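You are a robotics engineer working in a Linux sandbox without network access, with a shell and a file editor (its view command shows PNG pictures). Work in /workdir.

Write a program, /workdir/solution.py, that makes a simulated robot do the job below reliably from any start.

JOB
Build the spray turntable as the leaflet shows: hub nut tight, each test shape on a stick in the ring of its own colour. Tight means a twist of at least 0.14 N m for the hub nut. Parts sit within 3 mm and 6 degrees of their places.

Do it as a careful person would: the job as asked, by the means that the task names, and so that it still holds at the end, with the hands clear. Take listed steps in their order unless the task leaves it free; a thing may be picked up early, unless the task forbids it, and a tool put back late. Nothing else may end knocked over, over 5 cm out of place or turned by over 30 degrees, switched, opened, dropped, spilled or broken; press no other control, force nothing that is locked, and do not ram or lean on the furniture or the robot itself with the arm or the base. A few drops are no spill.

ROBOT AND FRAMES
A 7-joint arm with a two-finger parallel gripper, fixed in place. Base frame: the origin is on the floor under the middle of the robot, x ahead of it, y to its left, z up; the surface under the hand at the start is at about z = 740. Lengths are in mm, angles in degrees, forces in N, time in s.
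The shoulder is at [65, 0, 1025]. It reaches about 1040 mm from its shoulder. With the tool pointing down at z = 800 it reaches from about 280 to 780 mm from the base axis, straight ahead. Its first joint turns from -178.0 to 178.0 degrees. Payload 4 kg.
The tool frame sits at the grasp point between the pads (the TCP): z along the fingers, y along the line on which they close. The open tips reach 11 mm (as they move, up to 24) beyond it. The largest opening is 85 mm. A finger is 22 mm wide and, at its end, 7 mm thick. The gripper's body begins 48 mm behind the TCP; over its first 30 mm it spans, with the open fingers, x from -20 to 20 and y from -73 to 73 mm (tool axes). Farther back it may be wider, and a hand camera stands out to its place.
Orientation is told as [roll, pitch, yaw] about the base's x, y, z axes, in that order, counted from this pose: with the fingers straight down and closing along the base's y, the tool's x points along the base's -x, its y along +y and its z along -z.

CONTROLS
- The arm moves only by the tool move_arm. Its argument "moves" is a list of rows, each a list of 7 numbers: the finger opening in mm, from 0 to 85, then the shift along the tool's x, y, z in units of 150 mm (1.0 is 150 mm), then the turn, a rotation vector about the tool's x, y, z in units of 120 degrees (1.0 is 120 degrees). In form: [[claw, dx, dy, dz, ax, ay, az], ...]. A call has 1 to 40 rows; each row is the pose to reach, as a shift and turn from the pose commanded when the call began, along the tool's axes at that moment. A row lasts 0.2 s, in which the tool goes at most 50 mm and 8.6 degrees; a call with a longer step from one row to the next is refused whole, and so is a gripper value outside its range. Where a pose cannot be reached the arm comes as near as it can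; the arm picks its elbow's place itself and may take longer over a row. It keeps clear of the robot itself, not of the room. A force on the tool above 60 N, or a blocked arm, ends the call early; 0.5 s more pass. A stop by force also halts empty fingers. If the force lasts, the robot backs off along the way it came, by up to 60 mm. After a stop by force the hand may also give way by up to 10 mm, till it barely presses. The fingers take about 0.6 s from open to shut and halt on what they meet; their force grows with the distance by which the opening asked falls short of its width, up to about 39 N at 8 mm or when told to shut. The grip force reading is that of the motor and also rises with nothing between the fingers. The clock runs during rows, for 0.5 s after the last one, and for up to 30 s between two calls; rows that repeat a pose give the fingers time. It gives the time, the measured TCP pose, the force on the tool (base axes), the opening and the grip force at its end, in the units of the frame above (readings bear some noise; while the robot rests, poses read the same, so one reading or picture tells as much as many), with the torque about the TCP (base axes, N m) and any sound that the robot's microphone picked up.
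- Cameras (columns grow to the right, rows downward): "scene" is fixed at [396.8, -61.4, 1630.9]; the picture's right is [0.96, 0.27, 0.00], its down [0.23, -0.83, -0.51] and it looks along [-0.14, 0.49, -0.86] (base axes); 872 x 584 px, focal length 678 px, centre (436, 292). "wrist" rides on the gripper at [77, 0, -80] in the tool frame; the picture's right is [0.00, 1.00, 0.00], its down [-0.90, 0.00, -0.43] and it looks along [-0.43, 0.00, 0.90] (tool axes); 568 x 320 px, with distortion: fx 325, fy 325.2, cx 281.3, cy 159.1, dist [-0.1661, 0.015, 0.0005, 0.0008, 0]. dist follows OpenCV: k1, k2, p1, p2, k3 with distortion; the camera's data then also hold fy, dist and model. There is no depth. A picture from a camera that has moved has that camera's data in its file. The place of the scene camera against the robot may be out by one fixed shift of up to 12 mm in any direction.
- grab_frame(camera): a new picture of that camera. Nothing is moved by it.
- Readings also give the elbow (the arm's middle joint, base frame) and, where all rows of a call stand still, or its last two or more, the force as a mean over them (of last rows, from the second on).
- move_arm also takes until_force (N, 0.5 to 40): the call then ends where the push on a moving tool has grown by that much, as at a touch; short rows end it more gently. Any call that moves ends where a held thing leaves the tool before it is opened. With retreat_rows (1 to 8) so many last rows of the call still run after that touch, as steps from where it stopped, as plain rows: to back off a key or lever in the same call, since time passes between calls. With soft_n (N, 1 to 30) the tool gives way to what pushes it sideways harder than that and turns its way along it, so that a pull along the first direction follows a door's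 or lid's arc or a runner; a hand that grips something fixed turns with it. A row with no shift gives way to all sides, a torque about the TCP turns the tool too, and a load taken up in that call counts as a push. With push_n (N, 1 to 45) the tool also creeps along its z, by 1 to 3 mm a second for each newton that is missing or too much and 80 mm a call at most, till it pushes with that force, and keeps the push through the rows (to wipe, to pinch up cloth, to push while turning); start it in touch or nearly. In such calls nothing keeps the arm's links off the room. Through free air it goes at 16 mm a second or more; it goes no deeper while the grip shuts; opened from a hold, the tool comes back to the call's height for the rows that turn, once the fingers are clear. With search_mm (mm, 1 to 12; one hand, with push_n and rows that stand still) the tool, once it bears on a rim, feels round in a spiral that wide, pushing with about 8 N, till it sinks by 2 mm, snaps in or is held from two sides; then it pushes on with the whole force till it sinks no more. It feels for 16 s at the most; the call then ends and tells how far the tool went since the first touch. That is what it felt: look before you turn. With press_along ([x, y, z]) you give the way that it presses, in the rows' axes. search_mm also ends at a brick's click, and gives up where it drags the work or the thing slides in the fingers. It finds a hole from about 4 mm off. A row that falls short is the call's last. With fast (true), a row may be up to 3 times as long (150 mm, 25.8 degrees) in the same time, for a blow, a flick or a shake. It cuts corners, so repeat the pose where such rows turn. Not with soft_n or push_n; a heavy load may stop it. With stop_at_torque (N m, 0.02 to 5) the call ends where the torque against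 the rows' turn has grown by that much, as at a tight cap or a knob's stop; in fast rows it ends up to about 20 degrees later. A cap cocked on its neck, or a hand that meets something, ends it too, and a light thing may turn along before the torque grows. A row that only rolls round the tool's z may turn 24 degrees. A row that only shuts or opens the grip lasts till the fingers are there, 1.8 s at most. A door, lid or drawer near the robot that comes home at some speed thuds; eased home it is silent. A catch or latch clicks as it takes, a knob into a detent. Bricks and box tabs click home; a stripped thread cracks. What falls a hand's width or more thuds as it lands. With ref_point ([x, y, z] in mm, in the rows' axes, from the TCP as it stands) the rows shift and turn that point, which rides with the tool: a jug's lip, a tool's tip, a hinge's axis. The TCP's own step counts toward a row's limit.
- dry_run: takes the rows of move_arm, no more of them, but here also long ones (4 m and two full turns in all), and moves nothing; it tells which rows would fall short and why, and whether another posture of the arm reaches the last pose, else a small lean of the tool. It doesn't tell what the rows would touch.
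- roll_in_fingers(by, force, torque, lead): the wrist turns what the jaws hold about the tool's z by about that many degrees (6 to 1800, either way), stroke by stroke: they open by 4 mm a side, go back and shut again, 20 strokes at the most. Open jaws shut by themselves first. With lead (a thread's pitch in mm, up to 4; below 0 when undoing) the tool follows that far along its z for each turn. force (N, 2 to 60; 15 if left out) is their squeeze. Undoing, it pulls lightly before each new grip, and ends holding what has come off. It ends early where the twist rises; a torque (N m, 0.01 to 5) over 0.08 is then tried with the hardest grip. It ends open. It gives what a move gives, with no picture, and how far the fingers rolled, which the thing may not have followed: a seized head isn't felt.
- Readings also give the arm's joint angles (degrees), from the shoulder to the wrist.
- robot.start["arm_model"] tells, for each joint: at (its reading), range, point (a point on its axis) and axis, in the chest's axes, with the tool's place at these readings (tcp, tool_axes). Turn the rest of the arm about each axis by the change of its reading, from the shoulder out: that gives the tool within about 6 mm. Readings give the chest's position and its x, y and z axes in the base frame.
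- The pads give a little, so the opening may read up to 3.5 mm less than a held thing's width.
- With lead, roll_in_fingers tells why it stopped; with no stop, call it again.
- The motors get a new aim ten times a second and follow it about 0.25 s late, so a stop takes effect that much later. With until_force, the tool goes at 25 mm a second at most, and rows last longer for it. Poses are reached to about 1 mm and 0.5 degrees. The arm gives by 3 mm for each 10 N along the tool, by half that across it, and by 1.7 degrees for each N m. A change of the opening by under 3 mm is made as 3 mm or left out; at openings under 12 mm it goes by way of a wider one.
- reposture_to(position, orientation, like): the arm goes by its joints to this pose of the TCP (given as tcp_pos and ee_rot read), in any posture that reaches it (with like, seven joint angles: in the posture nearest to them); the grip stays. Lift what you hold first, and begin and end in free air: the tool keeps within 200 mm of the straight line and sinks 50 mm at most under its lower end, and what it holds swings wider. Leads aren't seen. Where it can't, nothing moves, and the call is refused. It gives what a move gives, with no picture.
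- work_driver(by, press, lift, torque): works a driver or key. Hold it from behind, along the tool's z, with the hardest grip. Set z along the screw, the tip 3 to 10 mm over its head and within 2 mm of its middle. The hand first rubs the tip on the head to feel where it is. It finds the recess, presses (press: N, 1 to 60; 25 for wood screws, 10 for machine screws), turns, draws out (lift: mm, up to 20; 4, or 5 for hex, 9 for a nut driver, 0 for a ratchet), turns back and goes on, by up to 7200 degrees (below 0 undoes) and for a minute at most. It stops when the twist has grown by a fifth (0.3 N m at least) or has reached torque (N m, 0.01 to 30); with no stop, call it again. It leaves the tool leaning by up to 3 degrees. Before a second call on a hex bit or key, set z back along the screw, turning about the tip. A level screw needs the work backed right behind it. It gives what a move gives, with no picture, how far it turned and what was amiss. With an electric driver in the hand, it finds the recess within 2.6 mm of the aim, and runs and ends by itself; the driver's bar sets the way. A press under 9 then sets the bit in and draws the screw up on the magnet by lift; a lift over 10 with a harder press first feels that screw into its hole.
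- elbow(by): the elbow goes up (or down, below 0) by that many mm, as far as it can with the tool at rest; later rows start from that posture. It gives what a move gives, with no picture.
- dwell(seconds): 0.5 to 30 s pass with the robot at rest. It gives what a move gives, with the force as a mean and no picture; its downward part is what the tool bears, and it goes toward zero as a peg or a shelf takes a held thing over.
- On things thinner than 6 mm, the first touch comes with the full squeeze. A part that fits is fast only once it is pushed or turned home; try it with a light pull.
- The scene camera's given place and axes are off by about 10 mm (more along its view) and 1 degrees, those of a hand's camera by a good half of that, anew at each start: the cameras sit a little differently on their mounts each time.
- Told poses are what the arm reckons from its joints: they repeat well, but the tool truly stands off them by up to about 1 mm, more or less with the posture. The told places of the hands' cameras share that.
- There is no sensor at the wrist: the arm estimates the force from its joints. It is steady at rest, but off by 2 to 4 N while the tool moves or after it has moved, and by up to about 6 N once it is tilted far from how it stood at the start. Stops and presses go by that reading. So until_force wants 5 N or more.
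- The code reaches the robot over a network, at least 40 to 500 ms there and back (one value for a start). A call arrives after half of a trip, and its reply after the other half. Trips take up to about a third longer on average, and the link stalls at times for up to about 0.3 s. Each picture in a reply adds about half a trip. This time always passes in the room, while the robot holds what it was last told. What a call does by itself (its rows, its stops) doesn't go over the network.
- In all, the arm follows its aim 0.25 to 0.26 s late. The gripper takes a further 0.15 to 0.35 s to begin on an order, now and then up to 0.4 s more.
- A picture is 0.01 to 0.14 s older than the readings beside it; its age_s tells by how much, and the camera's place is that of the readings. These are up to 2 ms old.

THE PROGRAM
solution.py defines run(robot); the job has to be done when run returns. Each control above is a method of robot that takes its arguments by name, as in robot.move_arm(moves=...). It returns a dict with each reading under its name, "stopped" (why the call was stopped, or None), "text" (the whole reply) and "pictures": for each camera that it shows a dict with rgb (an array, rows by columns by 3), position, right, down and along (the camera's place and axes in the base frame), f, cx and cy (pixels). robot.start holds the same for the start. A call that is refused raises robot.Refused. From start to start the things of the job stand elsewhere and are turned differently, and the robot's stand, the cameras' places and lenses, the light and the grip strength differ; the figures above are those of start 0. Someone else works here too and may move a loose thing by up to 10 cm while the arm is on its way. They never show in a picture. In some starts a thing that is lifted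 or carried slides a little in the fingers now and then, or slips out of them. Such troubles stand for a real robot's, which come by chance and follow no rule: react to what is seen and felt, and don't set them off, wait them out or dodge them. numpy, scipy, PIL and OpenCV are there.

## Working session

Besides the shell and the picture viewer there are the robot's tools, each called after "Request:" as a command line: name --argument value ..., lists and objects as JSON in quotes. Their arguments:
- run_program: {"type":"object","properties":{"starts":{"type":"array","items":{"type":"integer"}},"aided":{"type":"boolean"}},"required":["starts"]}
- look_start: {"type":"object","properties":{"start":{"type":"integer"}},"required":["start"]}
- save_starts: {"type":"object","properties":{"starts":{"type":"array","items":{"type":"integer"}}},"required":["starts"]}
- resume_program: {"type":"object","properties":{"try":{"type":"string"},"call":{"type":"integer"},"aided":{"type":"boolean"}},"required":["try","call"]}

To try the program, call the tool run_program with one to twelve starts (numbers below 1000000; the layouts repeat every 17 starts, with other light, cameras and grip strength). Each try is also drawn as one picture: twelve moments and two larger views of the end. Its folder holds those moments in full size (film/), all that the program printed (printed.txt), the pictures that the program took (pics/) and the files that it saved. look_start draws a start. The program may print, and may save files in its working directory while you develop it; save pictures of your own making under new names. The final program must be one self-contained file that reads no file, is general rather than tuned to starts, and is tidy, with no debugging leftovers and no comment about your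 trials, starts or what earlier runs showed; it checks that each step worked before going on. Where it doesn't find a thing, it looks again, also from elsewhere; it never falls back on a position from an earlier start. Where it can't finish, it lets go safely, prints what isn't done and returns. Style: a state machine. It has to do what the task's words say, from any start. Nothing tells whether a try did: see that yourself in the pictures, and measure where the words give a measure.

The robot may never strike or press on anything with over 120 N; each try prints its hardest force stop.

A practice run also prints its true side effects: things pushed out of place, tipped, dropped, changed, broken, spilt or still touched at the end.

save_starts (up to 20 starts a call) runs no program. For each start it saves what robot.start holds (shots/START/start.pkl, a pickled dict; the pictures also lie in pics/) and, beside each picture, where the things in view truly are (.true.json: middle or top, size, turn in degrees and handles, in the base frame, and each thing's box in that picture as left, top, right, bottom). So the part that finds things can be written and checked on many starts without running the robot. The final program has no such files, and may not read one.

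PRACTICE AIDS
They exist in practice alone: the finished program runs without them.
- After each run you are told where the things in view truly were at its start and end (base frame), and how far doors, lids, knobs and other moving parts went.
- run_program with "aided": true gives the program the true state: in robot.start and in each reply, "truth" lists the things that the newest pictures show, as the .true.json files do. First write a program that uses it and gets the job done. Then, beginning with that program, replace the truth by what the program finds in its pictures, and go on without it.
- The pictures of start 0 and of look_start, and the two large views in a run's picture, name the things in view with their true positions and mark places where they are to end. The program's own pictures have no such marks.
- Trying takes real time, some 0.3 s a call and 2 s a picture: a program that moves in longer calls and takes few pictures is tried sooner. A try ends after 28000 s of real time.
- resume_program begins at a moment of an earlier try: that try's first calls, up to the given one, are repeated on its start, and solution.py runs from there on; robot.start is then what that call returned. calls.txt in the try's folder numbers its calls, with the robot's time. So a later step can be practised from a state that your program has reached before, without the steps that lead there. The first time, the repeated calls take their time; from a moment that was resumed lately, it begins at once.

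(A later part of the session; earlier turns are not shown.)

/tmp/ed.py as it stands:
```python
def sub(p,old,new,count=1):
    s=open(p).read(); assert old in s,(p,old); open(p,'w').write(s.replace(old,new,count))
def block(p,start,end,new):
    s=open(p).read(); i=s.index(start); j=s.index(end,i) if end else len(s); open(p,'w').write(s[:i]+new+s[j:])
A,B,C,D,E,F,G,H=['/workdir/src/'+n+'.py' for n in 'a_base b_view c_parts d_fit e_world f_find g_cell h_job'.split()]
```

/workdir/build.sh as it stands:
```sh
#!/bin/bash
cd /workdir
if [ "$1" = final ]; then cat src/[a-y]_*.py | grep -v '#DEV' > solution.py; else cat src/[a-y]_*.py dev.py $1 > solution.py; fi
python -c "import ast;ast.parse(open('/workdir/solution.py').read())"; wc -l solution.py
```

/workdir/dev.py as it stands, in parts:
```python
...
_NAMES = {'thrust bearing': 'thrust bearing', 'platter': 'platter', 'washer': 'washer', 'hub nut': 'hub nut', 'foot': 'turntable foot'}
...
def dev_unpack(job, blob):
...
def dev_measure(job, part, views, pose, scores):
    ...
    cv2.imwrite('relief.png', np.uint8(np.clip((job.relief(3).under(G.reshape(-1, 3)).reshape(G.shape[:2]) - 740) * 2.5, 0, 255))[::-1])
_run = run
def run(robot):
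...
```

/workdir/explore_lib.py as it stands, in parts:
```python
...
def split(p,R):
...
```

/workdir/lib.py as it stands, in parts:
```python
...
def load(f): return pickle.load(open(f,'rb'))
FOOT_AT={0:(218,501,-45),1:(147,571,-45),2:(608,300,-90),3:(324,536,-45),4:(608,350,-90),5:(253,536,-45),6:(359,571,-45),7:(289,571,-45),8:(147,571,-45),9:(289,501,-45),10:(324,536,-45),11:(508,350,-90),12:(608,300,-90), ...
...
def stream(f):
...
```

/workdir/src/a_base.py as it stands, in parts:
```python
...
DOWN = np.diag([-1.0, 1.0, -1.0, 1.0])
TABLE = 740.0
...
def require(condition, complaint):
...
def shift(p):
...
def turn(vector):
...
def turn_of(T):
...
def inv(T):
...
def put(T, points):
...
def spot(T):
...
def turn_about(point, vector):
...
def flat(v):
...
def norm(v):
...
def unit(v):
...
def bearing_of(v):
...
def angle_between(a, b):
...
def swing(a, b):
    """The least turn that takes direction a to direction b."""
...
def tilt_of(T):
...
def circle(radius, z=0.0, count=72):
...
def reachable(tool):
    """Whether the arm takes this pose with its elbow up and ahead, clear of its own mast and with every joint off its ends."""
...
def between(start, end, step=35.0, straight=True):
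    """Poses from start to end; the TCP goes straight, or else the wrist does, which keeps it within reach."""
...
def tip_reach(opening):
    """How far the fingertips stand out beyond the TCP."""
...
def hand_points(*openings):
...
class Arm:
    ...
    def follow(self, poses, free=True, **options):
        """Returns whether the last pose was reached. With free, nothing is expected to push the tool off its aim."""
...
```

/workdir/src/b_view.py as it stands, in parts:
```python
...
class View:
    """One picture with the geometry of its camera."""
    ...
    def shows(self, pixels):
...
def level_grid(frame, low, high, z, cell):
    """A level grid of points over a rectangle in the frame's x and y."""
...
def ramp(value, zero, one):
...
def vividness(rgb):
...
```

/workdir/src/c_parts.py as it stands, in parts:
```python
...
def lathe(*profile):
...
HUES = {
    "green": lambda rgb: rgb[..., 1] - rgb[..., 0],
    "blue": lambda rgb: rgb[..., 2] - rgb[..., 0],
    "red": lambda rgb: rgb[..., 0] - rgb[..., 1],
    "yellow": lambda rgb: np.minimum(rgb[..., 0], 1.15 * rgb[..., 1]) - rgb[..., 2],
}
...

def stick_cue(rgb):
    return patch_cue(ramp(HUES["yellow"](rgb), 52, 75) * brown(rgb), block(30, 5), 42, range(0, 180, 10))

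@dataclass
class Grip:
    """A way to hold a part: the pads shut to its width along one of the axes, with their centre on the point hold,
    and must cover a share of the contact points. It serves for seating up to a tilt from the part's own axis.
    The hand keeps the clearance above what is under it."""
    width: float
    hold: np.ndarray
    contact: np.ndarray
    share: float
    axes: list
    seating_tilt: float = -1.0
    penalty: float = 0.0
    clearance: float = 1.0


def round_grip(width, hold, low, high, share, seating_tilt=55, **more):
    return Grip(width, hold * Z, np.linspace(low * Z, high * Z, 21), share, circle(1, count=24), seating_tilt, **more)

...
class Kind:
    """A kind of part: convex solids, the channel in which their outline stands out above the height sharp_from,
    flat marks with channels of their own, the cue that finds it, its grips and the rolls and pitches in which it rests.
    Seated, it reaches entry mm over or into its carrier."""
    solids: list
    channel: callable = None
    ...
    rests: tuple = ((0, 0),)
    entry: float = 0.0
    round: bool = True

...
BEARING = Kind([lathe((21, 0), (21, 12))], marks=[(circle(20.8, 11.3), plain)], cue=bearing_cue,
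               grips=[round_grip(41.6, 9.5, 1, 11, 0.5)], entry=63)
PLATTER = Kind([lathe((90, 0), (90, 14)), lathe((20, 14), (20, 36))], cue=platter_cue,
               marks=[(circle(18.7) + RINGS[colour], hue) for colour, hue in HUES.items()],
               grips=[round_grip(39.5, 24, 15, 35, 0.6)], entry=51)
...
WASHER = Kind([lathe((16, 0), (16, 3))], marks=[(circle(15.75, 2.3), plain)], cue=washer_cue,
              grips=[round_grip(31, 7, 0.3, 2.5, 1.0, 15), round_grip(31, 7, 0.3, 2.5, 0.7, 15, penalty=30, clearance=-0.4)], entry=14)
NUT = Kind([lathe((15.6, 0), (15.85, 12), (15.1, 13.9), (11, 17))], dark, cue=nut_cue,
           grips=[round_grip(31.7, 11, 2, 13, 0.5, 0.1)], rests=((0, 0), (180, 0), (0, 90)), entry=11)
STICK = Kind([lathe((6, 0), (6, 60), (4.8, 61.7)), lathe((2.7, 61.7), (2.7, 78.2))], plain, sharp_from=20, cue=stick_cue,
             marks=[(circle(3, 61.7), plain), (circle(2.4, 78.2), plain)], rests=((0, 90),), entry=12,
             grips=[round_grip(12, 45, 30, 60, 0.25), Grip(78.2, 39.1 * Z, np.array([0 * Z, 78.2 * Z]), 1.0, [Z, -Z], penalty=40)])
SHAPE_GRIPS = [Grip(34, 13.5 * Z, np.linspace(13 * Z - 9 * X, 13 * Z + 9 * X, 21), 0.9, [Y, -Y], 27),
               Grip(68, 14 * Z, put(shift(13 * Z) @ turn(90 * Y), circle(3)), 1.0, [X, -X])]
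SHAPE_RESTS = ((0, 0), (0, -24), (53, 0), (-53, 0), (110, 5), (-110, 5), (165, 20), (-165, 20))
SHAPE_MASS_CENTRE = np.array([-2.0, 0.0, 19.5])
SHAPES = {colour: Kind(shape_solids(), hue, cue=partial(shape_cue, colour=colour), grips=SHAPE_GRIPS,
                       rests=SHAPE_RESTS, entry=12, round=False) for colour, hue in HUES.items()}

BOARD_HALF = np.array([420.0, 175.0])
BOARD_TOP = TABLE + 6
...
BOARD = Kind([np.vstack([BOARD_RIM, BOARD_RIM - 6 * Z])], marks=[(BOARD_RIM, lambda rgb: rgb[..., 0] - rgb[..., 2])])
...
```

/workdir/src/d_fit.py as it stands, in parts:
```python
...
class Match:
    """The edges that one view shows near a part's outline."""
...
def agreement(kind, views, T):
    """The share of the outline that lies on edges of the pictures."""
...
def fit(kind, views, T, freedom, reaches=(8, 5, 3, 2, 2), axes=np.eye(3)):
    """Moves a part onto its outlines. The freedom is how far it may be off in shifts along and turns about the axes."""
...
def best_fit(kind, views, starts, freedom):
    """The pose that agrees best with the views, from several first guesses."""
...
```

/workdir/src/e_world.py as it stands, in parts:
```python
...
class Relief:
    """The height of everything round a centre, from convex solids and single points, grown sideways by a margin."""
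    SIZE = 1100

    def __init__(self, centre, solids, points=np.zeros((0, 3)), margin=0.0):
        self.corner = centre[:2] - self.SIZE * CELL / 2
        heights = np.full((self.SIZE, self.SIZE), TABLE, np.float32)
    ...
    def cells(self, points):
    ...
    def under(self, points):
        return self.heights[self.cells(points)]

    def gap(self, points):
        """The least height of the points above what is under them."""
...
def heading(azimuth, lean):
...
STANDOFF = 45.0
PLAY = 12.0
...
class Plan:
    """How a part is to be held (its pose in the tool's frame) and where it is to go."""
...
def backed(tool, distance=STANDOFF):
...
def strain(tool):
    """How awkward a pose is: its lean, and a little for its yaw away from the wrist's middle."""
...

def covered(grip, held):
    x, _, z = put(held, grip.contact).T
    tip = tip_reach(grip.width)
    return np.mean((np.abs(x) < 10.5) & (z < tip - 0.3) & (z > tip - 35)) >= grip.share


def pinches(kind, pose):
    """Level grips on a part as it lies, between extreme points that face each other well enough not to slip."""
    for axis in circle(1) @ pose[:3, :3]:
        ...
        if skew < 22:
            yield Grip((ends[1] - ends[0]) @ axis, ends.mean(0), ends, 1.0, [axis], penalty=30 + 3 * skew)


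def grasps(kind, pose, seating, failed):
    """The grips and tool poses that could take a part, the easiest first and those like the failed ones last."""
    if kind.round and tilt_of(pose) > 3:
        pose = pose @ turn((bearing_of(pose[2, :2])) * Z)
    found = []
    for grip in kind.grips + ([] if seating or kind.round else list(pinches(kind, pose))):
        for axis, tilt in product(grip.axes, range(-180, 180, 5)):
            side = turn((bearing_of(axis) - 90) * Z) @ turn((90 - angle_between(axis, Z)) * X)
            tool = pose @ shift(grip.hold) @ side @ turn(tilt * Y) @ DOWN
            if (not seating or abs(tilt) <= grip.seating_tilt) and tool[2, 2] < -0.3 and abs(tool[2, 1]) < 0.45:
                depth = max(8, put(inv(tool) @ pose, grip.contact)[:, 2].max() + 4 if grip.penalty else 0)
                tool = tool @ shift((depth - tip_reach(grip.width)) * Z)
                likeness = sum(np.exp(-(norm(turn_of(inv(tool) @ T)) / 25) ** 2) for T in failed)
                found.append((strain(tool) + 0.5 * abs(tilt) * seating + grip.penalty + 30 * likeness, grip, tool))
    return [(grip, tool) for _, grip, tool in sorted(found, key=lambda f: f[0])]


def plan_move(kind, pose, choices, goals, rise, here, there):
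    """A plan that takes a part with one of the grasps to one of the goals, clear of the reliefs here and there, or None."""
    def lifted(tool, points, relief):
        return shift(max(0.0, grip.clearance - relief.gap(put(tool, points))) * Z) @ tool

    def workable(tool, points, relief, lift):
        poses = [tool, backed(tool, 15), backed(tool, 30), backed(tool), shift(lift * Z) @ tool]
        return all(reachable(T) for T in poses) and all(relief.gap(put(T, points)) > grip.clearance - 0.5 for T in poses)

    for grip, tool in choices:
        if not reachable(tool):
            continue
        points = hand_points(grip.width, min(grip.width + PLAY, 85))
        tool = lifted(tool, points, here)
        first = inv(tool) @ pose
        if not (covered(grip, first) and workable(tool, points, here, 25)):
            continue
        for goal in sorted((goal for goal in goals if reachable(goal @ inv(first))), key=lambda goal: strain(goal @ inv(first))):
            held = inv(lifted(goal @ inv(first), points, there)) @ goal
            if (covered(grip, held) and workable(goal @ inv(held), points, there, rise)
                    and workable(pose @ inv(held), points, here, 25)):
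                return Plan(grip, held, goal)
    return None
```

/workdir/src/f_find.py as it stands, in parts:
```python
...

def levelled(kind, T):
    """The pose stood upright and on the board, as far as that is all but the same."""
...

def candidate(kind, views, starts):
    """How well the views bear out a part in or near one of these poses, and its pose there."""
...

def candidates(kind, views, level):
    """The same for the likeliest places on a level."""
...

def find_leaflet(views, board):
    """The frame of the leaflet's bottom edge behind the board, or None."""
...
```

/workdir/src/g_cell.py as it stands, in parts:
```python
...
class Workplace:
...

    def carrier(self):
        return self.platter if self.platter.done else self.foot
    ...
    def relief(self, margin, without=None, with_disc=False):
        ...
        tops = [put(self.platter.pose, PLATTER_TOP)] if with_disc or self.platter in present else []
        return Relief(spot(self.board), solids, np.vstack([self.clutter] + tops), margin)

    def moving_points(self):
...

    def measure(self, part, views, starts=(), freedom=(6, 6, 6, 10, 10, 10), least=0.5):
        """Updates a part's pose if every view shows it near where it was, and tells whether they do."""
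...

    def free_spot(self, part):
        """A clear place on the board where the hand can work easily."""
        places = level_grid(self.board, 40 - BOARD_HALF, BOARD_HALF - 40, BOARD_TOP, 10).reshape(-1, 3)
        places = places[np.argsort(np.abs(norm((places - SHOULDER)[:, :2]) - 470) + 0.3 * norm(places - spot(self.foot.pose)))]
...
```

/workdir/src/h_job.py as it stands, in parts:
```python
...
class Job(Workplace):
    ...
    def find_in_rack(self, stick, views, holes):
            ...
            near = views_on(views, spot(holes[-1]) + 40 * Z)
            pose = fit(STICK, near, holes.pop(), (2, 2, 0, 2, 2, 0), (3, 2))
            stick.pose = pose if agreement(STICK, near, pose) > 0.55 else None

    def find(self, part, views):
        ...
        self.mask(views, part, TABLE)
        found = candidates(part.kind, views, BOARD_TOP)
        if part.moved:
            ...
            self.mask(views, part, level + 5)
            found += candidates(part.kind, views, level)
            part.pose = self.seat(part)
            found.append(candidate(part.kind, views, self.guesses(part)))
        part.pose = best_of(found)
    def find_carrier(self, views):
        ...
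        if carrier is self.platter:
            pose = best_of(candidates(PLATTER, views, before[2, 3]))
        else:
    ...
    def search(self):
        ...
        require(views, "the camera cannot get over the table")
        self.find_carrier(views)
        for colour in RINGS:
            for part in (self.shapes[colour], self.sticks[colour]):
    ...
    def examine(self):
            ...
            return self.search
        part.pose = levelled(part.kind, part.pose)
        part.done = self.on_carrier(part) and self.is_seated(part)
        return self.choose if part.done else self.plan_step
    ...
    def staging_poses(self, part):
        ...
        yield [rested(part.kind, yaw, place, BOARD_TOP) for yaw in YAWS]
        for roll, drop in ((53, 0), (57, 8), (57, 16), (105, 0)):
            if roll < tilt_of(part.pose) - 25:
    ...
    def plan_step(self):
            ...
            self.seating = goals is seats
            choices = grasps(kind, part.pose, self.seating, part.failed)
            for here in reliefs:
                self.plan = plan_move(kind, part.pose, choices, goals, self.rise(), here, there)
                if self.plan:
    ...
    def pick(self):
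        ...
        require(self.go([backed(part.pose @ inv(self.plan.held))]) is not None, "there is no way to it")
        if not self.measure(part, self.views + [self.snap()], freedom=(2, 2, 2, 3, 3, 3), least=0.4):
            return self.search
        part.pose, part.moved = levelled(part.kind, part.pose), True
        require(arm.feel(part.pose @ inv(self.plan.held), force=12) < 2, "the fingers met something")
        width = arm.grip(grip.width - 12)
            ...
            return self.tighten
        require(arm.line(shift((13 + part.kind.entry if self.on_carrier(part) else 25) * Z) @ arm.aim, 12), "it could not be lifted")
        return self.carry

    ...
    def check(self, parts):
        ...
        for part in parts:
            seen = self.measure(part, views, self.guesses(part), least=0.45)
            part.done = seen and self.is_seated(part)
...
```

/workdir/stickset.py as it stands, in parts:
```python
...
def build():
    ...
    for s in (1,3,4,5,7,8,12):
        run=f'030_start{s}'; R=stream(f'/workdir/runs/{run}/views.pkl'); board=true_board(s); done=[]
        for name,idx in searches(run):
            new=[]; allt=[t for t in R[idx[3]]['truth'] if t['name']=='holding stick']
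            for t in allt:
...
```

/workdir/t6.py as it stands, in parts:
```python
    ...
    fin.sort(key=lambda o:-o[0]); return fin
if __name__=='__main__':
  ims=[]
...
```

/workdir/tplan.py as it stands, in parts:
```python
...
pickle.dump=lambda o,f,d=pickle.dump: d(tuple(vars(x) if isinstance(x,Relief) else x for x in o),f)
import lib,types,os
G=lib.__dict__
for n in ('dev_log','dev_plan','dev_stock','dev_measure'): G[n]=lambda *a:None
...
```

```bash
cd /workdir && cat > /tmp/t.py <<'E'
import sys; sys.path.insert(0,'/workdir')
from lib import *
for s in (1,3,4,5,7,8,12):
  R=stream(f'runs/030_start{s}/views.pkl'); last={}
  for i,r in enumerate(R):
    for t in r['truth'] or []:
        if 'foot' in t['name'] or 'board' in t['name']:
            c=np.array(t['centre'][:2]+[t['yaw']])
            if t['name'] in last and norm(c-last[t['name']])>2.5: print(s,i,t['name'],last[t['name']],c)
            last[t['name']]=c
E
python /tmp/t.py; python sv.py 030_start12 118-120 129
```

```text
7 87 turntable foot [289. 571. -45.] [288. 572. -50.]
12 120 turntable foot [608. 300. -90.] [637. 288. -92.]
12 297 turntable foot [637. 288. -92.] [637. 325. -91.]
12 297 turntable board [598. 300. -90.] [597. 337. -89.]
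```

View /workdir/v/a.png

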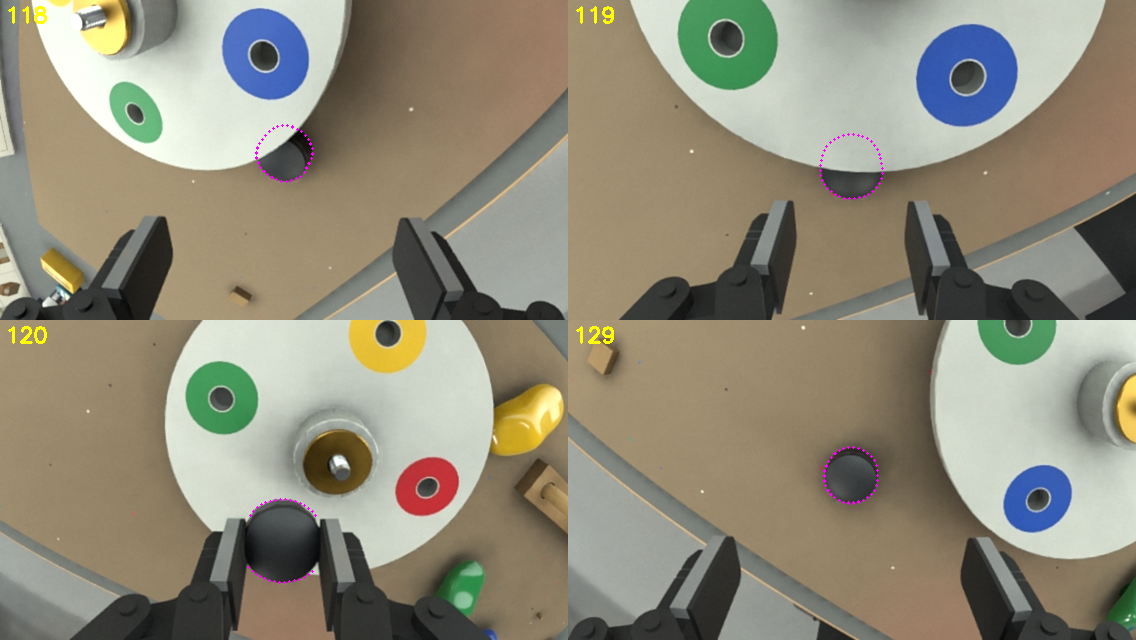

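```bash
cd /workdir && cat > /tmp/t.py <<'E'
import sys; sys.path.insert(0,'/workdir')
from lib import *
for s in range(17):
    f=FOOT_AT[s]; T={(t['name'],tuple(t['centre'])):t for k in (s,s+17) for c in('scene','wrist') for t in json.load(open(f'/workdir/shots/{k}/pics/000_{c}.true.json'))['things']}.values()
    board=shift((f[0],f[1],746))@turn(f[2]*Z)
    print(s,[(t['name'][-5:],int(norm(np.array(t['centre'][:2])-f[:2]))) for t in T if t['name'] in('test shape','hub nut','washer','thrust bearing') and norm(np.array(t['centre'][:2])-f[:2])<170])
R=stream('runs/030_start12/views.pkl'); last=None
for i,r in enumerate(R[:125]):
    for t in r['truth'] or []:
        if t['name']=='hub nut' and t['centre']!=last: last=t['centre']; print(i,last)
E
python /tmp/t.py; grep -n "view 9[0-9])\|view 8[0-9])\|view 7[0-9])\|view 6[0-9])\|view 5[0-9])" runs/030_start12/log.txt | head -40 | cut -d' ' -f2- | tr '\n' ';'; grep -n -B3 -A22 "view 29[0-6])" runs/030_start12/log.txt | grep -v "stock\|CHOOSE" | cut -c1-200 | tail -22
```

```text
0 [('aring', 166)]
1 [('aring', 169), ('shape', 159)]
2 []
3 [('aring', 151)]
4 [('b nut', 146)]
5 [('aring', 138), ('shape', 136)]
6 [('aring', 148), ('shape', 158), ('aring', 147)]
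7 [('aring', 149), ('shape', 120)]
8 [('aring', 122)]
9 [('aring', 139), ('shape', 164), ('shape', 159)]
10 [('aring', 111)]
11 [('shape', 169)]
12 [('shape', 163), ('b nut', 139)]
13 [('b nut', 107)]
14 [('aring', 140)]
15 [('shape', 155)]
16 [('shape', 144), ('b nut', 134)]
0 [488.0, 372.0, 754.0]
86 [519.0, 355.0, 754.0]
120 [607.0, 300.0, 846.0]
121 [516.0, 357.0, 754.0]
CHOOSE platter  (view 54);EXAMINE platter  (view 54);PLAN_STEP platter  (view 57);PICK platter  (view 57);CARRY platter  (view 58);INSERT platter  (view 59);RELEASE platter  (view 59);INSPECT platter  (view 59);CHOOSE platter  (view 62);EXAMINE washer  (view 62);PLAN_STEP washer  (view 65);PICK washer  (view 65);CARRY washer  (view 66);RECOVER washer  (view 66);SEARCH washer  (view 66);CHOOSE washer  (view 74);EXAMINE washer  (view 74);PLAN_STEP washer  (view 77);PICK washer  (view 77);CARRY washer  (view 78);INSERT washer  (view 79);RELEASE washer  (view 79);INSPECT washer  (view 79);CHOOSE washer  (view 82);EXAMINE hub nut  (view 82);PLAN_STEP hub nut  (view 85);PICK hub nut  (view 85);CARRY hub nut  (view 86);RECOVER hub nut  (view 86);SEARCH hub nut  (view 86);CHOOSE hub nut  (view 94);EXAMINE hub nut  (view 94);SEARCH hub nut  (view 97);256-  measure stick for the yellow ring [687.9 -52.9 785.1] tilt 0.5 yaw -88.3 0.73 0.79 0.77 err [-0.1 -0.9  0.1] tilt 0 yaw -90.0
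257:[2424] PLAN_STEP stick for the yellow ring  (view 296)
258-  plan seat w 12 lean 0 > 2 hold [ 0.  0. -0.]
259:[2424] PICK stick for the yellow ring  (view 296)
260-  measure stick for the yellow ring [687.9 -52.8 785.2] tilt 0.5 yaw -88.2 0.73 0.78 0.77 0.70 err [-0.1 -0.8  0.2] tilt 0 yaw -90.0
261-  width 11.8
262-[2439] CARRY stick for the yellow ring  (view 297)
263-  DROP at row 2 of 18 [691.3, 42.2, 851.4]
264-  STOP the held thing left the tool ['joint angles: [-16.0, 64.9, -57.8, 56.4, 51.7, 80.4, -22.7]'] to [699.  295.9 863.6] (array([-2. , -0.7,  0. ]), np.float64(-158.64821423160768))
265-TROUBLE the arm was stopped on its way
266-[2444] RECOVER stick for the yellow ring  (view 297)
267-[2447] SEARCH stick for the yellow ring  (view 297)
270-[2481] SEARCH stick for the yellow ring  (view 305)
273-[2528] EXAMINE stick for the yellow ring  (view 313)
274-  measure stick for the yellow ring [644.4 190.1 751.8] tilt 90.6 yaw -21.5 0.78 0.82 0.66 err [-0.6  0.1 -0.2] tilt 90 yaw 171.0
275-[2559] PLAN_STEP stick for the yellow ring  (view 316)
276-  plan stage [463.  239.7 746. ] tilt 0 w 12 lean 6 > 85 hold [-4.6 -0.   3.9]
277-[2559] PICK stick for the yellow ring  (view 316)
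278-  measure stick for the yellow ring [644.4 190.  751.9] tilt 89.5 yaw -0.6 0.79 0.81 0.65 0.90 err [-0.6 -0.  -0.1] tilt 90 yaw 171.0
279-  width 0.0
280-TROUBLE the fingers did not get hold of it
281-[2574] RECOVER stick for the yellow ring  (view 317)
```

```bash
cd /workdir && grep -h -A7 "plan stage" runs/026_start9/log.txt runs/030_start3/log.txt runs/030_start7/log.txt runs/030_start1/log.txt | grep -v "PICK\|CARRY\|carrier\|SET_DOWN\|^--\|RECOVER\|SEARCH\|CHOOSE" | awk '/plan/{p=($0 !~ /w (12|78|31)/)} p' | cut -c1-190; python sv.py 030_start3 395-398
```

```text
  plan stage [108.  480.9 761.7] tilt 57 w 63.811149026184985 lean 45 > 63 hold [2.8 0.  0.4]
  measure blue shape [580.2 109.9 754.6] tilt 155.8 yaw -168.8 0.87 0.66 0.74 0.71 err [ 0.2 -0.1  0.6] tilt 155 yaw -169.0
  width 64.0
  hand [-1.3 -0.1  1.4] [-0.1 -0.6 -0.1] ag 0.60 w 64.0 err [-0.4 -0.1  0.6] tilt 156 yaw -169.0
  hand [-0.8 -0.3  1.3] [-0.   0.3 -0.2] ag 0.95 w 64.0 err [-0.3  0.6  0.2] tilt 56 yaw 30.0
  plan stage [115.2 468.5 746. ] tilt 0 w 68 lean 20 > 35 hold [0. 0. 0.]
  measure blue shape [112.2 470.6 762.4] tilt 54.1 yaw 26.4 0.93 0.86 0.81 0.92 err [ 0.2  0.6 -0.6] tilt 53 yaw 26.0
  width 68.0
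  hand [-1.3  0.1  1.7] [-0.  -0.3 -0.1] ag 0.83 w 68.0 err [ 0.2 -0.5 -0.6] tilt 53 yaw 26.0
  hand [-0.6 -0.2  0.2] [ 0.1 -0.8  0.1] ag 0.95 w 68.0 err [-0.   0.2 -0. ] tilt 1 yaw -123.0
  plan stage [151.  504.2 746. ] tilt 0 w 65.98353238949764 lean 1 > 5 hold [0. 0. 0.]
  measure green shape [543.7 482.6 762.7] tilt 1.2 yaw -54.7 0.63 0.78 0.88 0.89 err [-0.3 -0.4 -0.3] tilt 0 yaw -55.0
  width 65.6
  hand sag -0.1 ag 0.88>0.90 w 65.6 err [ 0.1 -0.2 -0.7] tilt 0 yaw 51.0 mine 0
  plan stage [301.2 348.5 769.7] tilt 57 w 63.612739637696045 lean 47 > 73 hold [ 3.5 -0.   0.2]
  measure green shape [174.6 536.2 760.6] tilt 156.5 yaw 65.9 0.72 0.72 0.73 0.64 err [0.6 0.2 0.6] tilt 157 yaw 66.0
  STOP stopped in row 5: the held thing left the tool; the commanded pose is now the measured one ['joint angles: [82.1, 71.7, -38.8, 64.0, 68.9, 96.0, 28.5]'] to [172.1 538.7 771.2] (array(
  width 49.6
TROUBLE the fingers did not get hold of it
  plan stage [299.8 352.  769.7] tilt 57 w 62.88373909881497 lean 64 > 56 hold [-0.6 -0.  -1.6]
  measure green shape [178.3 544.3 760.4] tilt 156.4 yaw 67.0 0.69 0.73 0.72 0.77 err [0.3 0.3 0.4] tilt 157 yaw 67.0
  width 62.7
  hand sag 0.0 ag 0.23>0.24 w 62.7 err [-0.3 -0.1  0.3] tilt 57 yaw -75.0 mine 57
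  plan stage [313.6 355.7 746. ] tilt 0 w 68 lean 1 > 55 hold [-0.3  0.   0.2]
  measure green shape [279.3 339.5 762.4] tilt 55.0 yaw 173.4 0.90 0.81 0.88 0.90 err [ 0.3  0.5 -0.6] tilt 53 yaw 173.0
  width 63.6
  STOP stopped in row 4: the held thing left the tool; the commanded pose is now the measured one ['joint angles: [57.6, 34.5, -0.2, 113.9, 1.7, 31.2, -156.0]'] to [279.5 341.7 794.9] (array
TROUBLE it could not be lifted
  plan stage [278. 391. 746.] tilt 0 w 67.9711348330552 lean 0 > 0 hold [ 0.  -0.   5.9]
  measure green shape [351.2 471.6 762.9] tilt 1.1 yaw 52.0 0.64 0.96 0.85 0.93 err [ 0.2  0.6 -0.1] tilt 0 yaw 52.0
  width 67.2
  STOP stopped in row 4: the held thing left the tool; the commanded pose is now the measured one ['joint angles: [28.5, 66.3, -65.3, 80.2, 61.0, 72.1, 41.4]'] to [351.2 471.6 798. ] (array(
TROUBLE it could not be lifted
  plan stage [115.  398.7 746. ] tilt 0 w 68 lean 2 > 55 hold [-0.8  0.   1. ]
  measure red shape [404.3 583.  757.2] tilt 53.4 yaw -30.6 0.77 0.98 0.87 0.96 err [0.3 0.  0.2] tilt 53 yaw -31.0
  width 68.0
  hand sag -0.2 ag 0.79>0.93 w 68.0 err [ 0.1 -0.  -0.2] tilt 1 yaw 90.0 mine 0
  plan stage [115.  398.7 746. ] tilt 0 w 34 lean 0 > 0 hold [-0. -0.  0.]
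  measure red shape [115.4 398.7 763. ] tilt 1.6 yaw 90.7 0.95 0.95 0.95 0.90 err [ 0.4  0.7 -0. ] tilt 0 yaw 91.0
  width 33.8
  hand sag -0.1 ag 0.66>0.86 w 33.8 err [ 0.1 -0.2  0.1] tilt 1 yaw -36.0 mine 0
```

View /workdir/v/a.png

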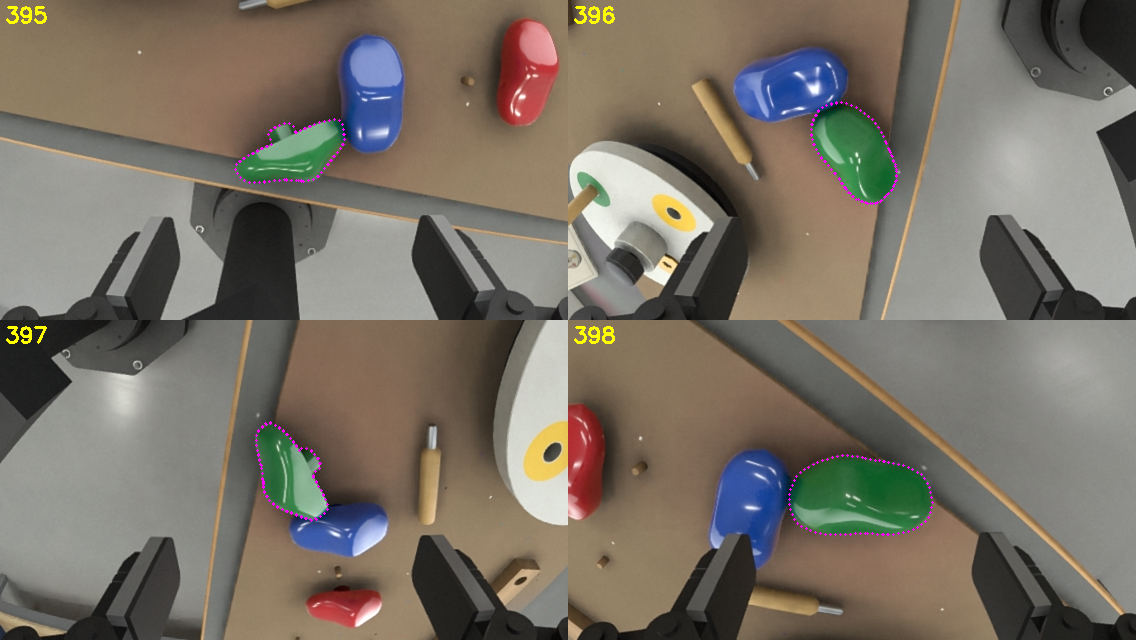

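```bash
cd /workdir && cp -r src /tmp/src_030 && cat > /tmp/e2.py <<'E'
exec(open('/tmp/ed.py').read())
# ---- parts
block(C,"def stick_cue","@dataclass\nclass Grip","")
block(C,"@dataclass\nclass Grip","def round_grip",'''@dataclass
class Grip:
    """A way to hold a part: the pads shut to its width along one of the axes, with their centre on the point hold,
    and must cover a share of the contact points by the bite. It serves for seating up to a tilt from the part's own axis.
    The fingertips keep the clearance above what is under them."""
    width: float
    hold: np.ndarray
    contact: np.ndarray
    share: float
    axes: list
    seating_tilt: float = -1.0
    penalty: float = 0.0
    bite: float = 0.4
    clearance: float = 1.0


''')
sub(C,'''    flat marks with channels of their own, the cue that finds it, its grips and the rolls and pitches in which it rests.
    Seated, it reaches entry mm over or into its carrier."""''','''    flat marks with channels of their own, the cue that finds it, its grips and the rolls and pitches in which it rests.
    Overturned, it is righted by way of the halfway rolls, each with the height from which it is let go.
    Seated, it reaches entry mm over or into its carrier."""''')
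sub(C,'''    entry: float = 0.0
''','''    halfway: tuple = ()
    entry: float = 0.0
''')
sub(C,'''grips=[round_grip(31, 7, 0.3, 2.5, 1.0, 15), round_grip(31, 7, 0.3, 2.5, 0.7, 15, penalty=30, clearance=-0.4)], entry=14)''',
 '''grips=[round_grip(31, 6.5, 0.3, 2.5, 0.8, 15, clearance=-0.9), round_grip(31, 5, 1, 2.5, 0.8, penalty=40, clearance=-0.9)], entry=14)''')
sub(C,'''rests=((0, 0), (180, 0), (0, 90)), entry=11)''','''rests=((0, 0), (180, 0), (0, 90)), halfway=((90, 0),), entry=11)''')
block(C,"STICK = Kind(","SHAPE_RESTS",'''STICK = Kind([lathe((6, 0), (6, 60), (4.8, 61.7)), lathe((2.7, 61.7), (2.7, 78.2))], plain, sharp_from=20,
             marks=[(circle(3, 61.7), plain), (circle(2.4, 78.2), plain)], rests=((0, 90),), entry=12,
             grips=[round_grip(12, hold, 4, 58, 0.12, penalty=abs(hold - 45), bite=1.5, clearance=0.2) for hold in (45, 53, 33)]
             + [round_grip(12, 14, 4, 58, 0.12, -1, penalty=30, bite=1.5, clearance=0.2)])
SHAPE_GRIPS = [Grip(34, 13.5 * Z, np.linspace(13 * Z - 9 * X, 13 * Z + 9 * X, 21), 0.9, [Y, -Y], 27),
               Grip(68, 14 * Z, np.array([13 * Z]), 1.0, [X, -X], bite=4.5)]
''')
sub(C,'''rests=SHAPE_RESTS, entry=12, round=False) for colour, hue in HUES.items()}''','''rests=SHAPE_RESTS, halfway=((53, 0), (57, 8), (57, 16), (105, 0)), entry=12, round=False)
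          for colour, hue in HUES.items()}''')

# ---- relief, grasps
sub(E,'''    """The height of everything round a centre, from convex solids and single points, grown sideways by a margin."""
    SIZE = 1100
''','''    """The height of everything round a centre, from convex solids and single points, grown sideways by a margin.
    Below the level roof, a second relief, the cellar, holds instead."""
    SIZE = 1100
    roof, cellar = -np.inf, None
''')
sub(E,'''        return self.heights[self.cells(points)]
''','''        heights = self.heights[self.cells(points)]
        return np.where(points[:, 2] < self.roof, self.cellar.under(points), heights) if self.cellar else heights
''')
block(E,"def covered","def pinches",'''def covered(grip, held):
    x, _, z = put(held, grip.contact).T
    tip = tip_reach(grip.width)
    inside = (np.abs(x) < 11 - grip.bite) & (z < tip - grip.bite) & (z > tip - 35)
    return inside.mean() >= grip.share and abs(put(held, grip.hold)[1]) < 1.5


''')
sub(E,"[axis], penalty=30 + 3 * skew)","[axis], penalty=30 + 3 * skew, bite=3.5)")
block(E,"def grasps",None,'''def grasps(kind, pose, seating, failed):
    """The grips and tool poses that could take a part, each with a cost; those like the failed ones cost more."""
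    if kind.round and tilt_of(pose) > 3:
        pose = pose @ turn((bearing_of(pose[2, :2])) * Z)
    for grip in kind.grips + ([] if seating or kind.round else list(pinches(kind, pose))):
        for axis, tilt in product(grip.axes, range(-180, 180, 5)):
            side = turn((bearing_of(axis) - 90) * Z) @ turn((90 - angle_between(axis, Z)) * X)
            tool = pose @ shift(grip.hold) @ side @ turn(tilt * Y) @ DOWN
            if (not seating or abs(tilt) <= grip.seating_tilt) and tool[2, 2] < -0.3 and abs(tool[2, 1]) < 0.45:
                depth = max(8, put(inv(tool) @ pose, grip.contact)[:, 2].max() + 5 if len(grip.contact) == 2 else 0)
                tool = tool @ shift((depth - tip_reach(grip.width)) * Z)
                likeness = sum(np.exp(-(norm(turn_of(inv(tool) @ T)) / 25) ** 2) for T in failed)
                yield strain(tool) + grip.penalty + 30 * likeness, grip, tool


def plan_move(kind, pose, choices, goals, escape, rise, here, there):
    """A plan that takes a part with one of the grasps, by way of the escape, to one of the goals, or None.
    The hand stays clear of the reliefs here and there, and leans as little as it can at both ends."""
    def effort(choice):
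        cost, _, tool = choice
        leans = np.degrees(np.arccos(np.clip(-np.array([pose[2, :3], *ups]) @ pose[:3, :3].T @ tool[:3, 2], -1, 1)))
        return cost + leans[1:].min() + (leans[0] ** 2 + leans[1:].min() ** 2) / 90

    def lifted(tool, relief):
        return shift(max(0.0, grip.clearance - relief.gap(put(tool, points))) * Z) @ tool

    def workable(tool, relief, *ways):
        poses = [backed(tool, distance) for distance in (0, 15, 30, STANDOFF)] + [shift(way) @ tool for way in ways]
        return all(relief.gap(put(T, points)) > grip.clearance - 0.5 for T in poses) and all(map(reachable, poses))

    ups, away = [goal[2, :3] for goal in goals], (escape, escape + 25 * Z, escape + 50 * Z)
    for _, grip, tool in sorted(choices, key=effort):
        points = hand_points(grip.width, min(grip.width + PLAY, 85))
        tool = lifted(tool, here)
        first = inv(tool) @ pose
        if not (covered(grip, first) and workable(tool, here, *away)):
            continue
        for goal in sorted((goal for goal in goals if reachable(goal @ inv(first))), key=lambda goal: strain(goal @ inv(first))):
            held = inv(lifted(goal @ inv(first), there)) @ goal
            if covered(grip, held) and workable(goal @ inv(held), there, rise * Z) and workable(pose @ inv(held), here, *away):
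                return Plan(grip, held, goal)
    return None
''')

# ---- finding
block(F,"def levelled","def candidate(",'''def settled(kind, T, surface):
    """The pose stood upright or laid flat on a surface, as far as that is all but the same."""
    normal, middle, axis = surface[:3, 2], put(T, kind.middle), T[:3, 2]
    for direction in (normal, -normal, axis - normal * (axis @ normal)):
        level = turn_about(middle, turn_of(swing(axis, direction))) @ T
        if norm(put(level, kind.points) - put(T, kind.points)).max() < 1.2:
            height = put(inv(surface) @ level, kind.points)[:, 2].min()
            return shift(-height * normal) @ level if abs(height) < 2.2 else level
    return T


def thin_wood(view):
    """How much each pixel looks like part of a thin rod of light wood."""
    def disc(size):
        return cv2.getStructuringElement(cv2.MORPH_ELLIPSE, (size, size))

    rgb = view.smooth
    orange = rgb[..., 0] - rgb[..., 2]
    share = (rgb[..., 1] - rgb[..., 2]) / np.maximum(orange, 1) - 0.2 * ramp(rgb[..., 0], 215, 245)
    ridge = cv2.morphologyEx(np.maximum(orange, 40), cv2.MORPH_TOPHAT, disc(19))
    wood = ramp(ridge, 2, 25) * ramp(share, 0.2, 0.35) * ramp(share, 0.85, 0.75) * ramp(vividness(rgb), 0.65, 0.55)
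    return cv2.morphologyEx(np.float32(wood), cv2.MORPH_OPEN, disc(3))


def rods(views, board, level):
    """First guesses for each of the likeliest sticks in any attitude above a level: lines along which all views show wood."""
    def woodiness(points):
        pixels = [view.pixels(points) for view in views]
        seen = [view.shows(p) for view, p in zip(views, pixels)]
        wood = [map_coordinates(image, [p[..., 1], p[..., 0]], order=0) for image, p in zip(images, pixels)]
        return sum(s * w for s, w in zip(seen, wood)) / (sum(seen) + 0.7)

    images = [thin_wood(view) for view in views]
    points = np.stack([level_grid(board, (-620, -200), (620, 340), level + z, 5) for z in (0, 6, 13, 21, 32)]).reshape(-1, 3)
    score = woodiness(points)
    ways = np.array([heading(a, lean) for lean in range(0, 91, 10) for a in np.linspace(0, 360, 1 + int(0.4 * lean), endpoint=False)])
    lines = ways[:, None, None] * (np.arange(-24, 25, 6)[:, None] + np.linspace(-28, 28, 15))[..., None]
    for _ in range(12):
        seed = points[score.argmax()]
        tried = (points[norm(points - seed) < 9][:, None, None, None] + lines).reshape(-1, 15, 3)
        tried = tried[(tried[:, [0, -1], 2] > level - 4).all(1)]
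        line = tried[woodiness(tried).mean(1).argmax()]
        for point in np.vstack([line[::2], seed]):
            score[norm(points - point) < 13] = 0
        yield [shift(a - 2 * unit(b - a)) @ swing(Z + 1e-6 * X, b - a) for a, b in (line[[0, -1]], line[[-1, 0]])] + [
            shift(flat(line[7]) + level * Z)]


''')
block(F,"def candidates(","def find_leaflet",'''def candidates(kind, views, board, level):
    """The same for the likeliest places on a level."""
    if kind is STICK:
        return [candidate(kind, views, starts) for starts in rods(views, board, level)]
    return [candidate(kind, views, resting_poses(kind, place, level)) for place in sightings(kind.cue, views, level + kind.middle[2], 4)]


def best_of(found):
    return max([(0.58, None)] + found, key=lambda f: f[0])[1]


''')

# ---- workplace
sub(G,'''    def carrier(self):''','''    def settle_pose(self, part):
        """Lets a part's measured pose rest on the surface that it is nearly on."""
        on_platter = self.platter.done and part.lowest() > self.platter.pose[2, 3]
        surface = self.platter.pose @ shift(14 * Z) if on_platter else shift((TABLE if part.lowest() < TABLE + 3 else BOARD_TOP) * Z)
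        part.pose = settled(part.kind, part.pose, surface)

    def escape(self, part):
        """The shift that takes a part out from under the platter's rim."""
        if not self.platter.done or part.lowest() > self.platter.pose[2, 3]:
            return 0 * Z
        return max(0.0, 104 - self.distance_from_spindle(part)) * unit(flat(part.middle() - spot(self.foot.pose))) + 1.5 * Z

    def distance_from_spindle(self, part):
        return norm(flat(put(part.pose, part.kind.bulk) - spot(self.foot.pose))).min()

    def carrier(self):''')
sub(G,'''        return Relief(spot(self.board), solids, np.vstack([self.clutter] + tops), margin)
''','''        relief = Relief(spot(self.board), solids, np.vstack([self.clutter] + tops), margin)
        if tops and self.platter.done:
            relief.roof = self.platter.lowest() - 2
            relief.cellar = Relief(spot(self.board), [s for s in solids if s[:, 2].min() < relief.roof], self.clutter, margin)
        return relief
''')
block(G,"    def measure(self","    def free_spot",'''    def measure(self, part, views, starts=(), freedom=(6, 6, 6, 10, 10, 10)):
        """Updates a part's pose if every view that has it in sight shows it near where it was, and tells whether they do."""
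        self.mask(views, part)
        pose = best_fit(part.kind, views, [part.pose, *starts], freedom)
        scores = [agreement(part.kind, [view], pose) for view in views if len(Match(view, pose, part.kind, 3.0).weights) > 18]
        dev_measure(self, part, views, pose, scores)  #DEV
        if len(scores) < 2 or min(scores) < 0.38 or np.mean(scores) < 0.55:
            return False
        part.pose = pose
        return True

''')
sub(G,'''level_grid(self.board, 40 - BOARD_HALF, BOARD_HALF - 40, BOARD_TOP, 10)''','''level_grid(self.board, 70 - BOARD_HALF, BOARD_HALF - 50, BOARD_TOP, 10)''')

# ---- job
sub(H,'''            pose = fit(STICK, near, holes.pop(), (2, 2, 0, 2, 2, 0), (3, 2))
            stick.pose = pose if agreement(STICK, near, pose) > 0.55 else None''','''            hole = holes.pop()
            pose = best_fit(STICK, near, [hole] + [hole @ turn(lean) for lean in circle(11, count=8)], (2, 2, 0.5, 3, 3, 0))
            stick.pose = pose if agreement(STICK, near, pose) > 0.55 else None''')
sub(H,"candidates(part.kind, views, BOARD_TOP)","candidates(part.kind, views, self.board, BOARD_TOP)")
sub(H,"candidates(part.kind, views, level)","candidates(part.kind, views, self.board, level)")
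sub(H,"candidates(PLATTER, views, before[2, 3])","candidates(PLATTER, views, self.board, before[2, 3])")
sub(H,"        part.pose = levelled(part.kind, part.pose)\n","        self.settle_pose(part)\n")
sub(H,'''freedom=(2, 2, 2, 3, 3, 3), least=0.4):''','''freedom=(2, 2, 2, 3, 3, 3)):''')
sub(H,'''        part.pose, part.moved = levelled(part.kind, part.pose), True
''','''        self.settle_pose(part)
        part.moved = True
''')
sub(H,", self.guesses(part), least=0.45)",", self.guesses(part))")
sub(H,"for roll, drop in ((53, 0), (57, 8), (57, 16), (105, 0)):","for roll, drop in part.kind.halfway:")
sub(H,"choices = grasps(kind, part.pose, self.seating, part.failed)","choices = list(grasps(kind, part.pose, self.seating, part.failed))")
sub(H,"choices, goals, self.rise(), here, there)","choices, goals, self.escape(part), self.rise(), here, there)")
sub(H,'''        require(arm.line(shift((13 + part.kind.entry if self.on_carrier(part) else 25) * Z) @ arm.aim, 12), "it could not be lifted")
''','''        free = shift(self.escape(part)) @ arm.aim
        lifted = shift((13 + part.kind.entry if self.on_carrier(part) else 25) * Z) @ free
        require(arm.follow(between(arm.aim, free, 8) + between(free, lifted, 12)), "it could not be lifted")
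''')
sub(H,'''        self.find_carrier(views)
''','''        self.board = fit(BOARD, views, self.board, (30, 30, 0, 0, 0, 4), (30, 15, 8, 4, 3))
        self.find_carrier(views)
''')
E
python /tmp/e2.py; ./build.sh; cat > tsearch.py <<'E'
"""tsearch.py RUN.. : repeats the recorded searches offline and compares with the truth"""
from stickset import *
exec(open('/workdir/dev.py').read().split('_run = run')[0])
dev_log=lambda *a:None; dev_stock=lambda *a:None
class Rb:
    start=dict(tcp_pos=[300,300,1000],ee_rot=[0,0,0],width=85)
def jobs(run,only=None):
    R=stream(f'/workdir/runs/{run}/views.pkl'); S=[b for c,n,b in stream(f'/workdir/runs/{run}/states.pkl') if n=='search']; last=None; count=0
    for (name,idx),blob in zip(searches(run),S):
        d=pickle.loads(zlib.decompress(blob))
        if len(d['parts'])<13: break
        count=count+1 if name==last else 0; last=name
        if (only is None and count>1) or (only is not None and idx[0] not in only): continue
        job=Job(Rb()); dev_unpack(job,blob)
        V=[View(job.wrist,dict(R[i]['pic'],rgb=cv2.imdecode(R[i]['png'],1)),R[i]['tool'],R[i]['width']) for i in idx]
        truth={(t['name'],tuple(t['centre'])):t for i in idx for t in R[i]['truth']}
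        yield name,idx,job,V,list(truth.values())
def report(job,truth):
    out=[]
    for p in job.parts:
        if p.done: continue
        if p.pose is None: out.append('MISSING '+p.name); continue
        name=_NAMES.get(p.name,'holding stick' if p.kind is STICK else 'test shape')
        t=min([t for t in truth if t['name']==name],key=lambda t:norm(p.middle()-t['centre'])); d=norm(p.middle()-t['centre']); dt=abs(tilt_of(p.pose)-t['tilt'])
        if p.kind in(WASHER,BEARING): dt=min(dt,180-dt)
        if d>5 or dt>12: out.append('WRONG %s %.0f mm tilt %.0f/%d'%(p.name,d,tilt_of(p.pose),t['tilt']))
    return out
if __name__=='__main__':
  for run in sys.argv[1:]:
    for name,idx,job,V,truth in jobs(run):
        t0=time.time()
        job.board = fit(BOARD, V, job.board, (30, 30, 0, 0, 0, 4), (30, 15, 8, 4, 3)); job.find_carrier(V); job.take_stock(V)
        print(run,idx[0],name,report(job,truth),'%.0fs'%(time.time()-t0),flush=True)
E
export OMP_NUM_THREADS=1 OPENBLAS_NUM_THREADS=1; (timeout 560 python tsearch.py 030_start1 030_start3 030_start4 030_start12 > /tmp/o1 2>&1 &  timeout 560 python tsearch.py 030_start5 030_start7 030_start8 > /tmp/o2 2>&1; wait); cat /tmp/o1 /tmp/o2
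```

```text
1709 solution.py
Traceback (most recent call last):
  File "/workdir/tsearch.py", line 32, in <module>
    job.board = fit(BOARD, V, job.board, (30, 30, 0, 0, 0, 4), (30, 15, 8, 4, 3)); job.find_carrier(V); job.take_stock(V)
                                                                                                        ~~~~~~~~~~~~~~^^^
  File "main", line 1298, in take_stock
NameError: name 'dev_stock' is not defined
Traceback (most recent call last):
  File "/workdir/tsearch.py", line 32, in <module>
    job.board = fit(BOARD, V, job.board, (30, 30, 0, 0, 0, 4), (30, 15, 8, 4, 3)); job.find_carrier(V); job.take_stock(V)
                                                                                                        ~~~~~~~~~~~~~~^^^
  File "main", line 1298, in take_stock
NameError: name 'dev_stock' is not defined
```

```bash
cd /workdir && python - <<'E'
s=open('tsearch.py').read()
s=s.replace("dev_log=lambda *a:None; dev_stock=lambda *a:None","import lib\nfor _n in('dev_log','dev_stock','dev_plan','dev_measure'): setattr(lib,_n,lambda *a:None)")
open('tsearch.py','w').write(s)
E
export OMP_NUM_THREADS=1 OPENBLAS_NUM_THREADS=1; (timeout 560 python tsearch.py 030_start1 030_start3 030_start4 030_start12 > /tmp/o1 2>&1 &  timeout 560 python tsearch.py 030_start5 030_start7 030_start8 > /tmp/o2 2>&1; wait); cat /tmp/o1 /tmp/o2
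```

```text
030_start1 19 thrust bearing ['WRONG thrust bearing 9 mm tilt 4/0', 'WRONG hub nut 3 mm tilt 177/0'] 29s
030_start1 39 platter [] 27s
030_start1 51 platter ['MISSING platter', 'WRONG hub nut 3 mm tilt 177/0'] 29s
030_start1 79 washer ['WRONG hub nut 3 mm tilt 177/0'] 27s
030_start1 91 washer [] 23s
030_start3 19 thrust bearing ['WRONG hub nut 3 mm tilt 177/0'] 28s
030_start3 39 platter [] 28s
030_start3 59 washer ['WRONG washer 420 mm tilt 25/47'] 25s
030_start3 67 washer ['WRONG washer 272 mm tilt 15/47'] 25s
030_start4 19 thrust bearing ['WRONG hub nut 3 mm tilt 177/0'] 31s
030_start4 39 platter ['MISSING hub nut'] 28s
030_start4 59 washer ['WRONG hub nut 3 mm tilt 178/0'] 25s
030_start4 79 hub nut ['WRONG hub nut 4 mm tilt 174/2'] 29s
030_start4 99 stick for the green ring ['MISSING stick for the green ring'] 32s
030_start4 107 stick for the green ring ['WRONG stick for the green ring 38 mm tilt 97/0'] 29s
030_start12 19 thrust bearing ['WRONG hub nut 3 mm tilt 174/0'] 29s
030_start12 34 platter [] 27s
030_start12 46 platter [] 28s
030_start12 66 washer [] 29s
030_start12 86 hub nut ['WRONG hub nut 2 mm tilt 175/0'] 28s
030_start5 19 thrust bearing [] 28s
030_start5 34 platter ['MISSING hub nut'] 27s
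030_start5 54 washer [] 24s
030_start5 66 washer [] 26s
030_start7 19 thrust bearing ['WRONG hub nut 2 mm tilt 176/0'] 30s
030_start7 34 platter ['MISSING platter'] 30s
030_start7 54 washer ['WRONG hub nut 3 mm tilt 173/0'] 25s
030_start7 74 hub nut ['WRONG hub nut 3 mm tilt 174/0'] 29s
030_start7 94 stick for the green ring [] 32s
030_start7 124 stick for the blue ring [] 29s
030_start7 132 stick for the blue ring [] 34s
030_start8 19 thrust bearing ['WRONG hub nut 3 mm tilt 169/15'] 31s
030_start8 34 platter ['WRONG hub nut 1 mm tilt 2/15'] 30s
030_start8 54 washer ['WRONG hub nut 3 mm tilt 170/15'] 23s
030_start8 79 hub nut [] 26s
030_start8 99 stick for the green ring [] 22s
030_start8 107 stick for the green ring [] 20s
```

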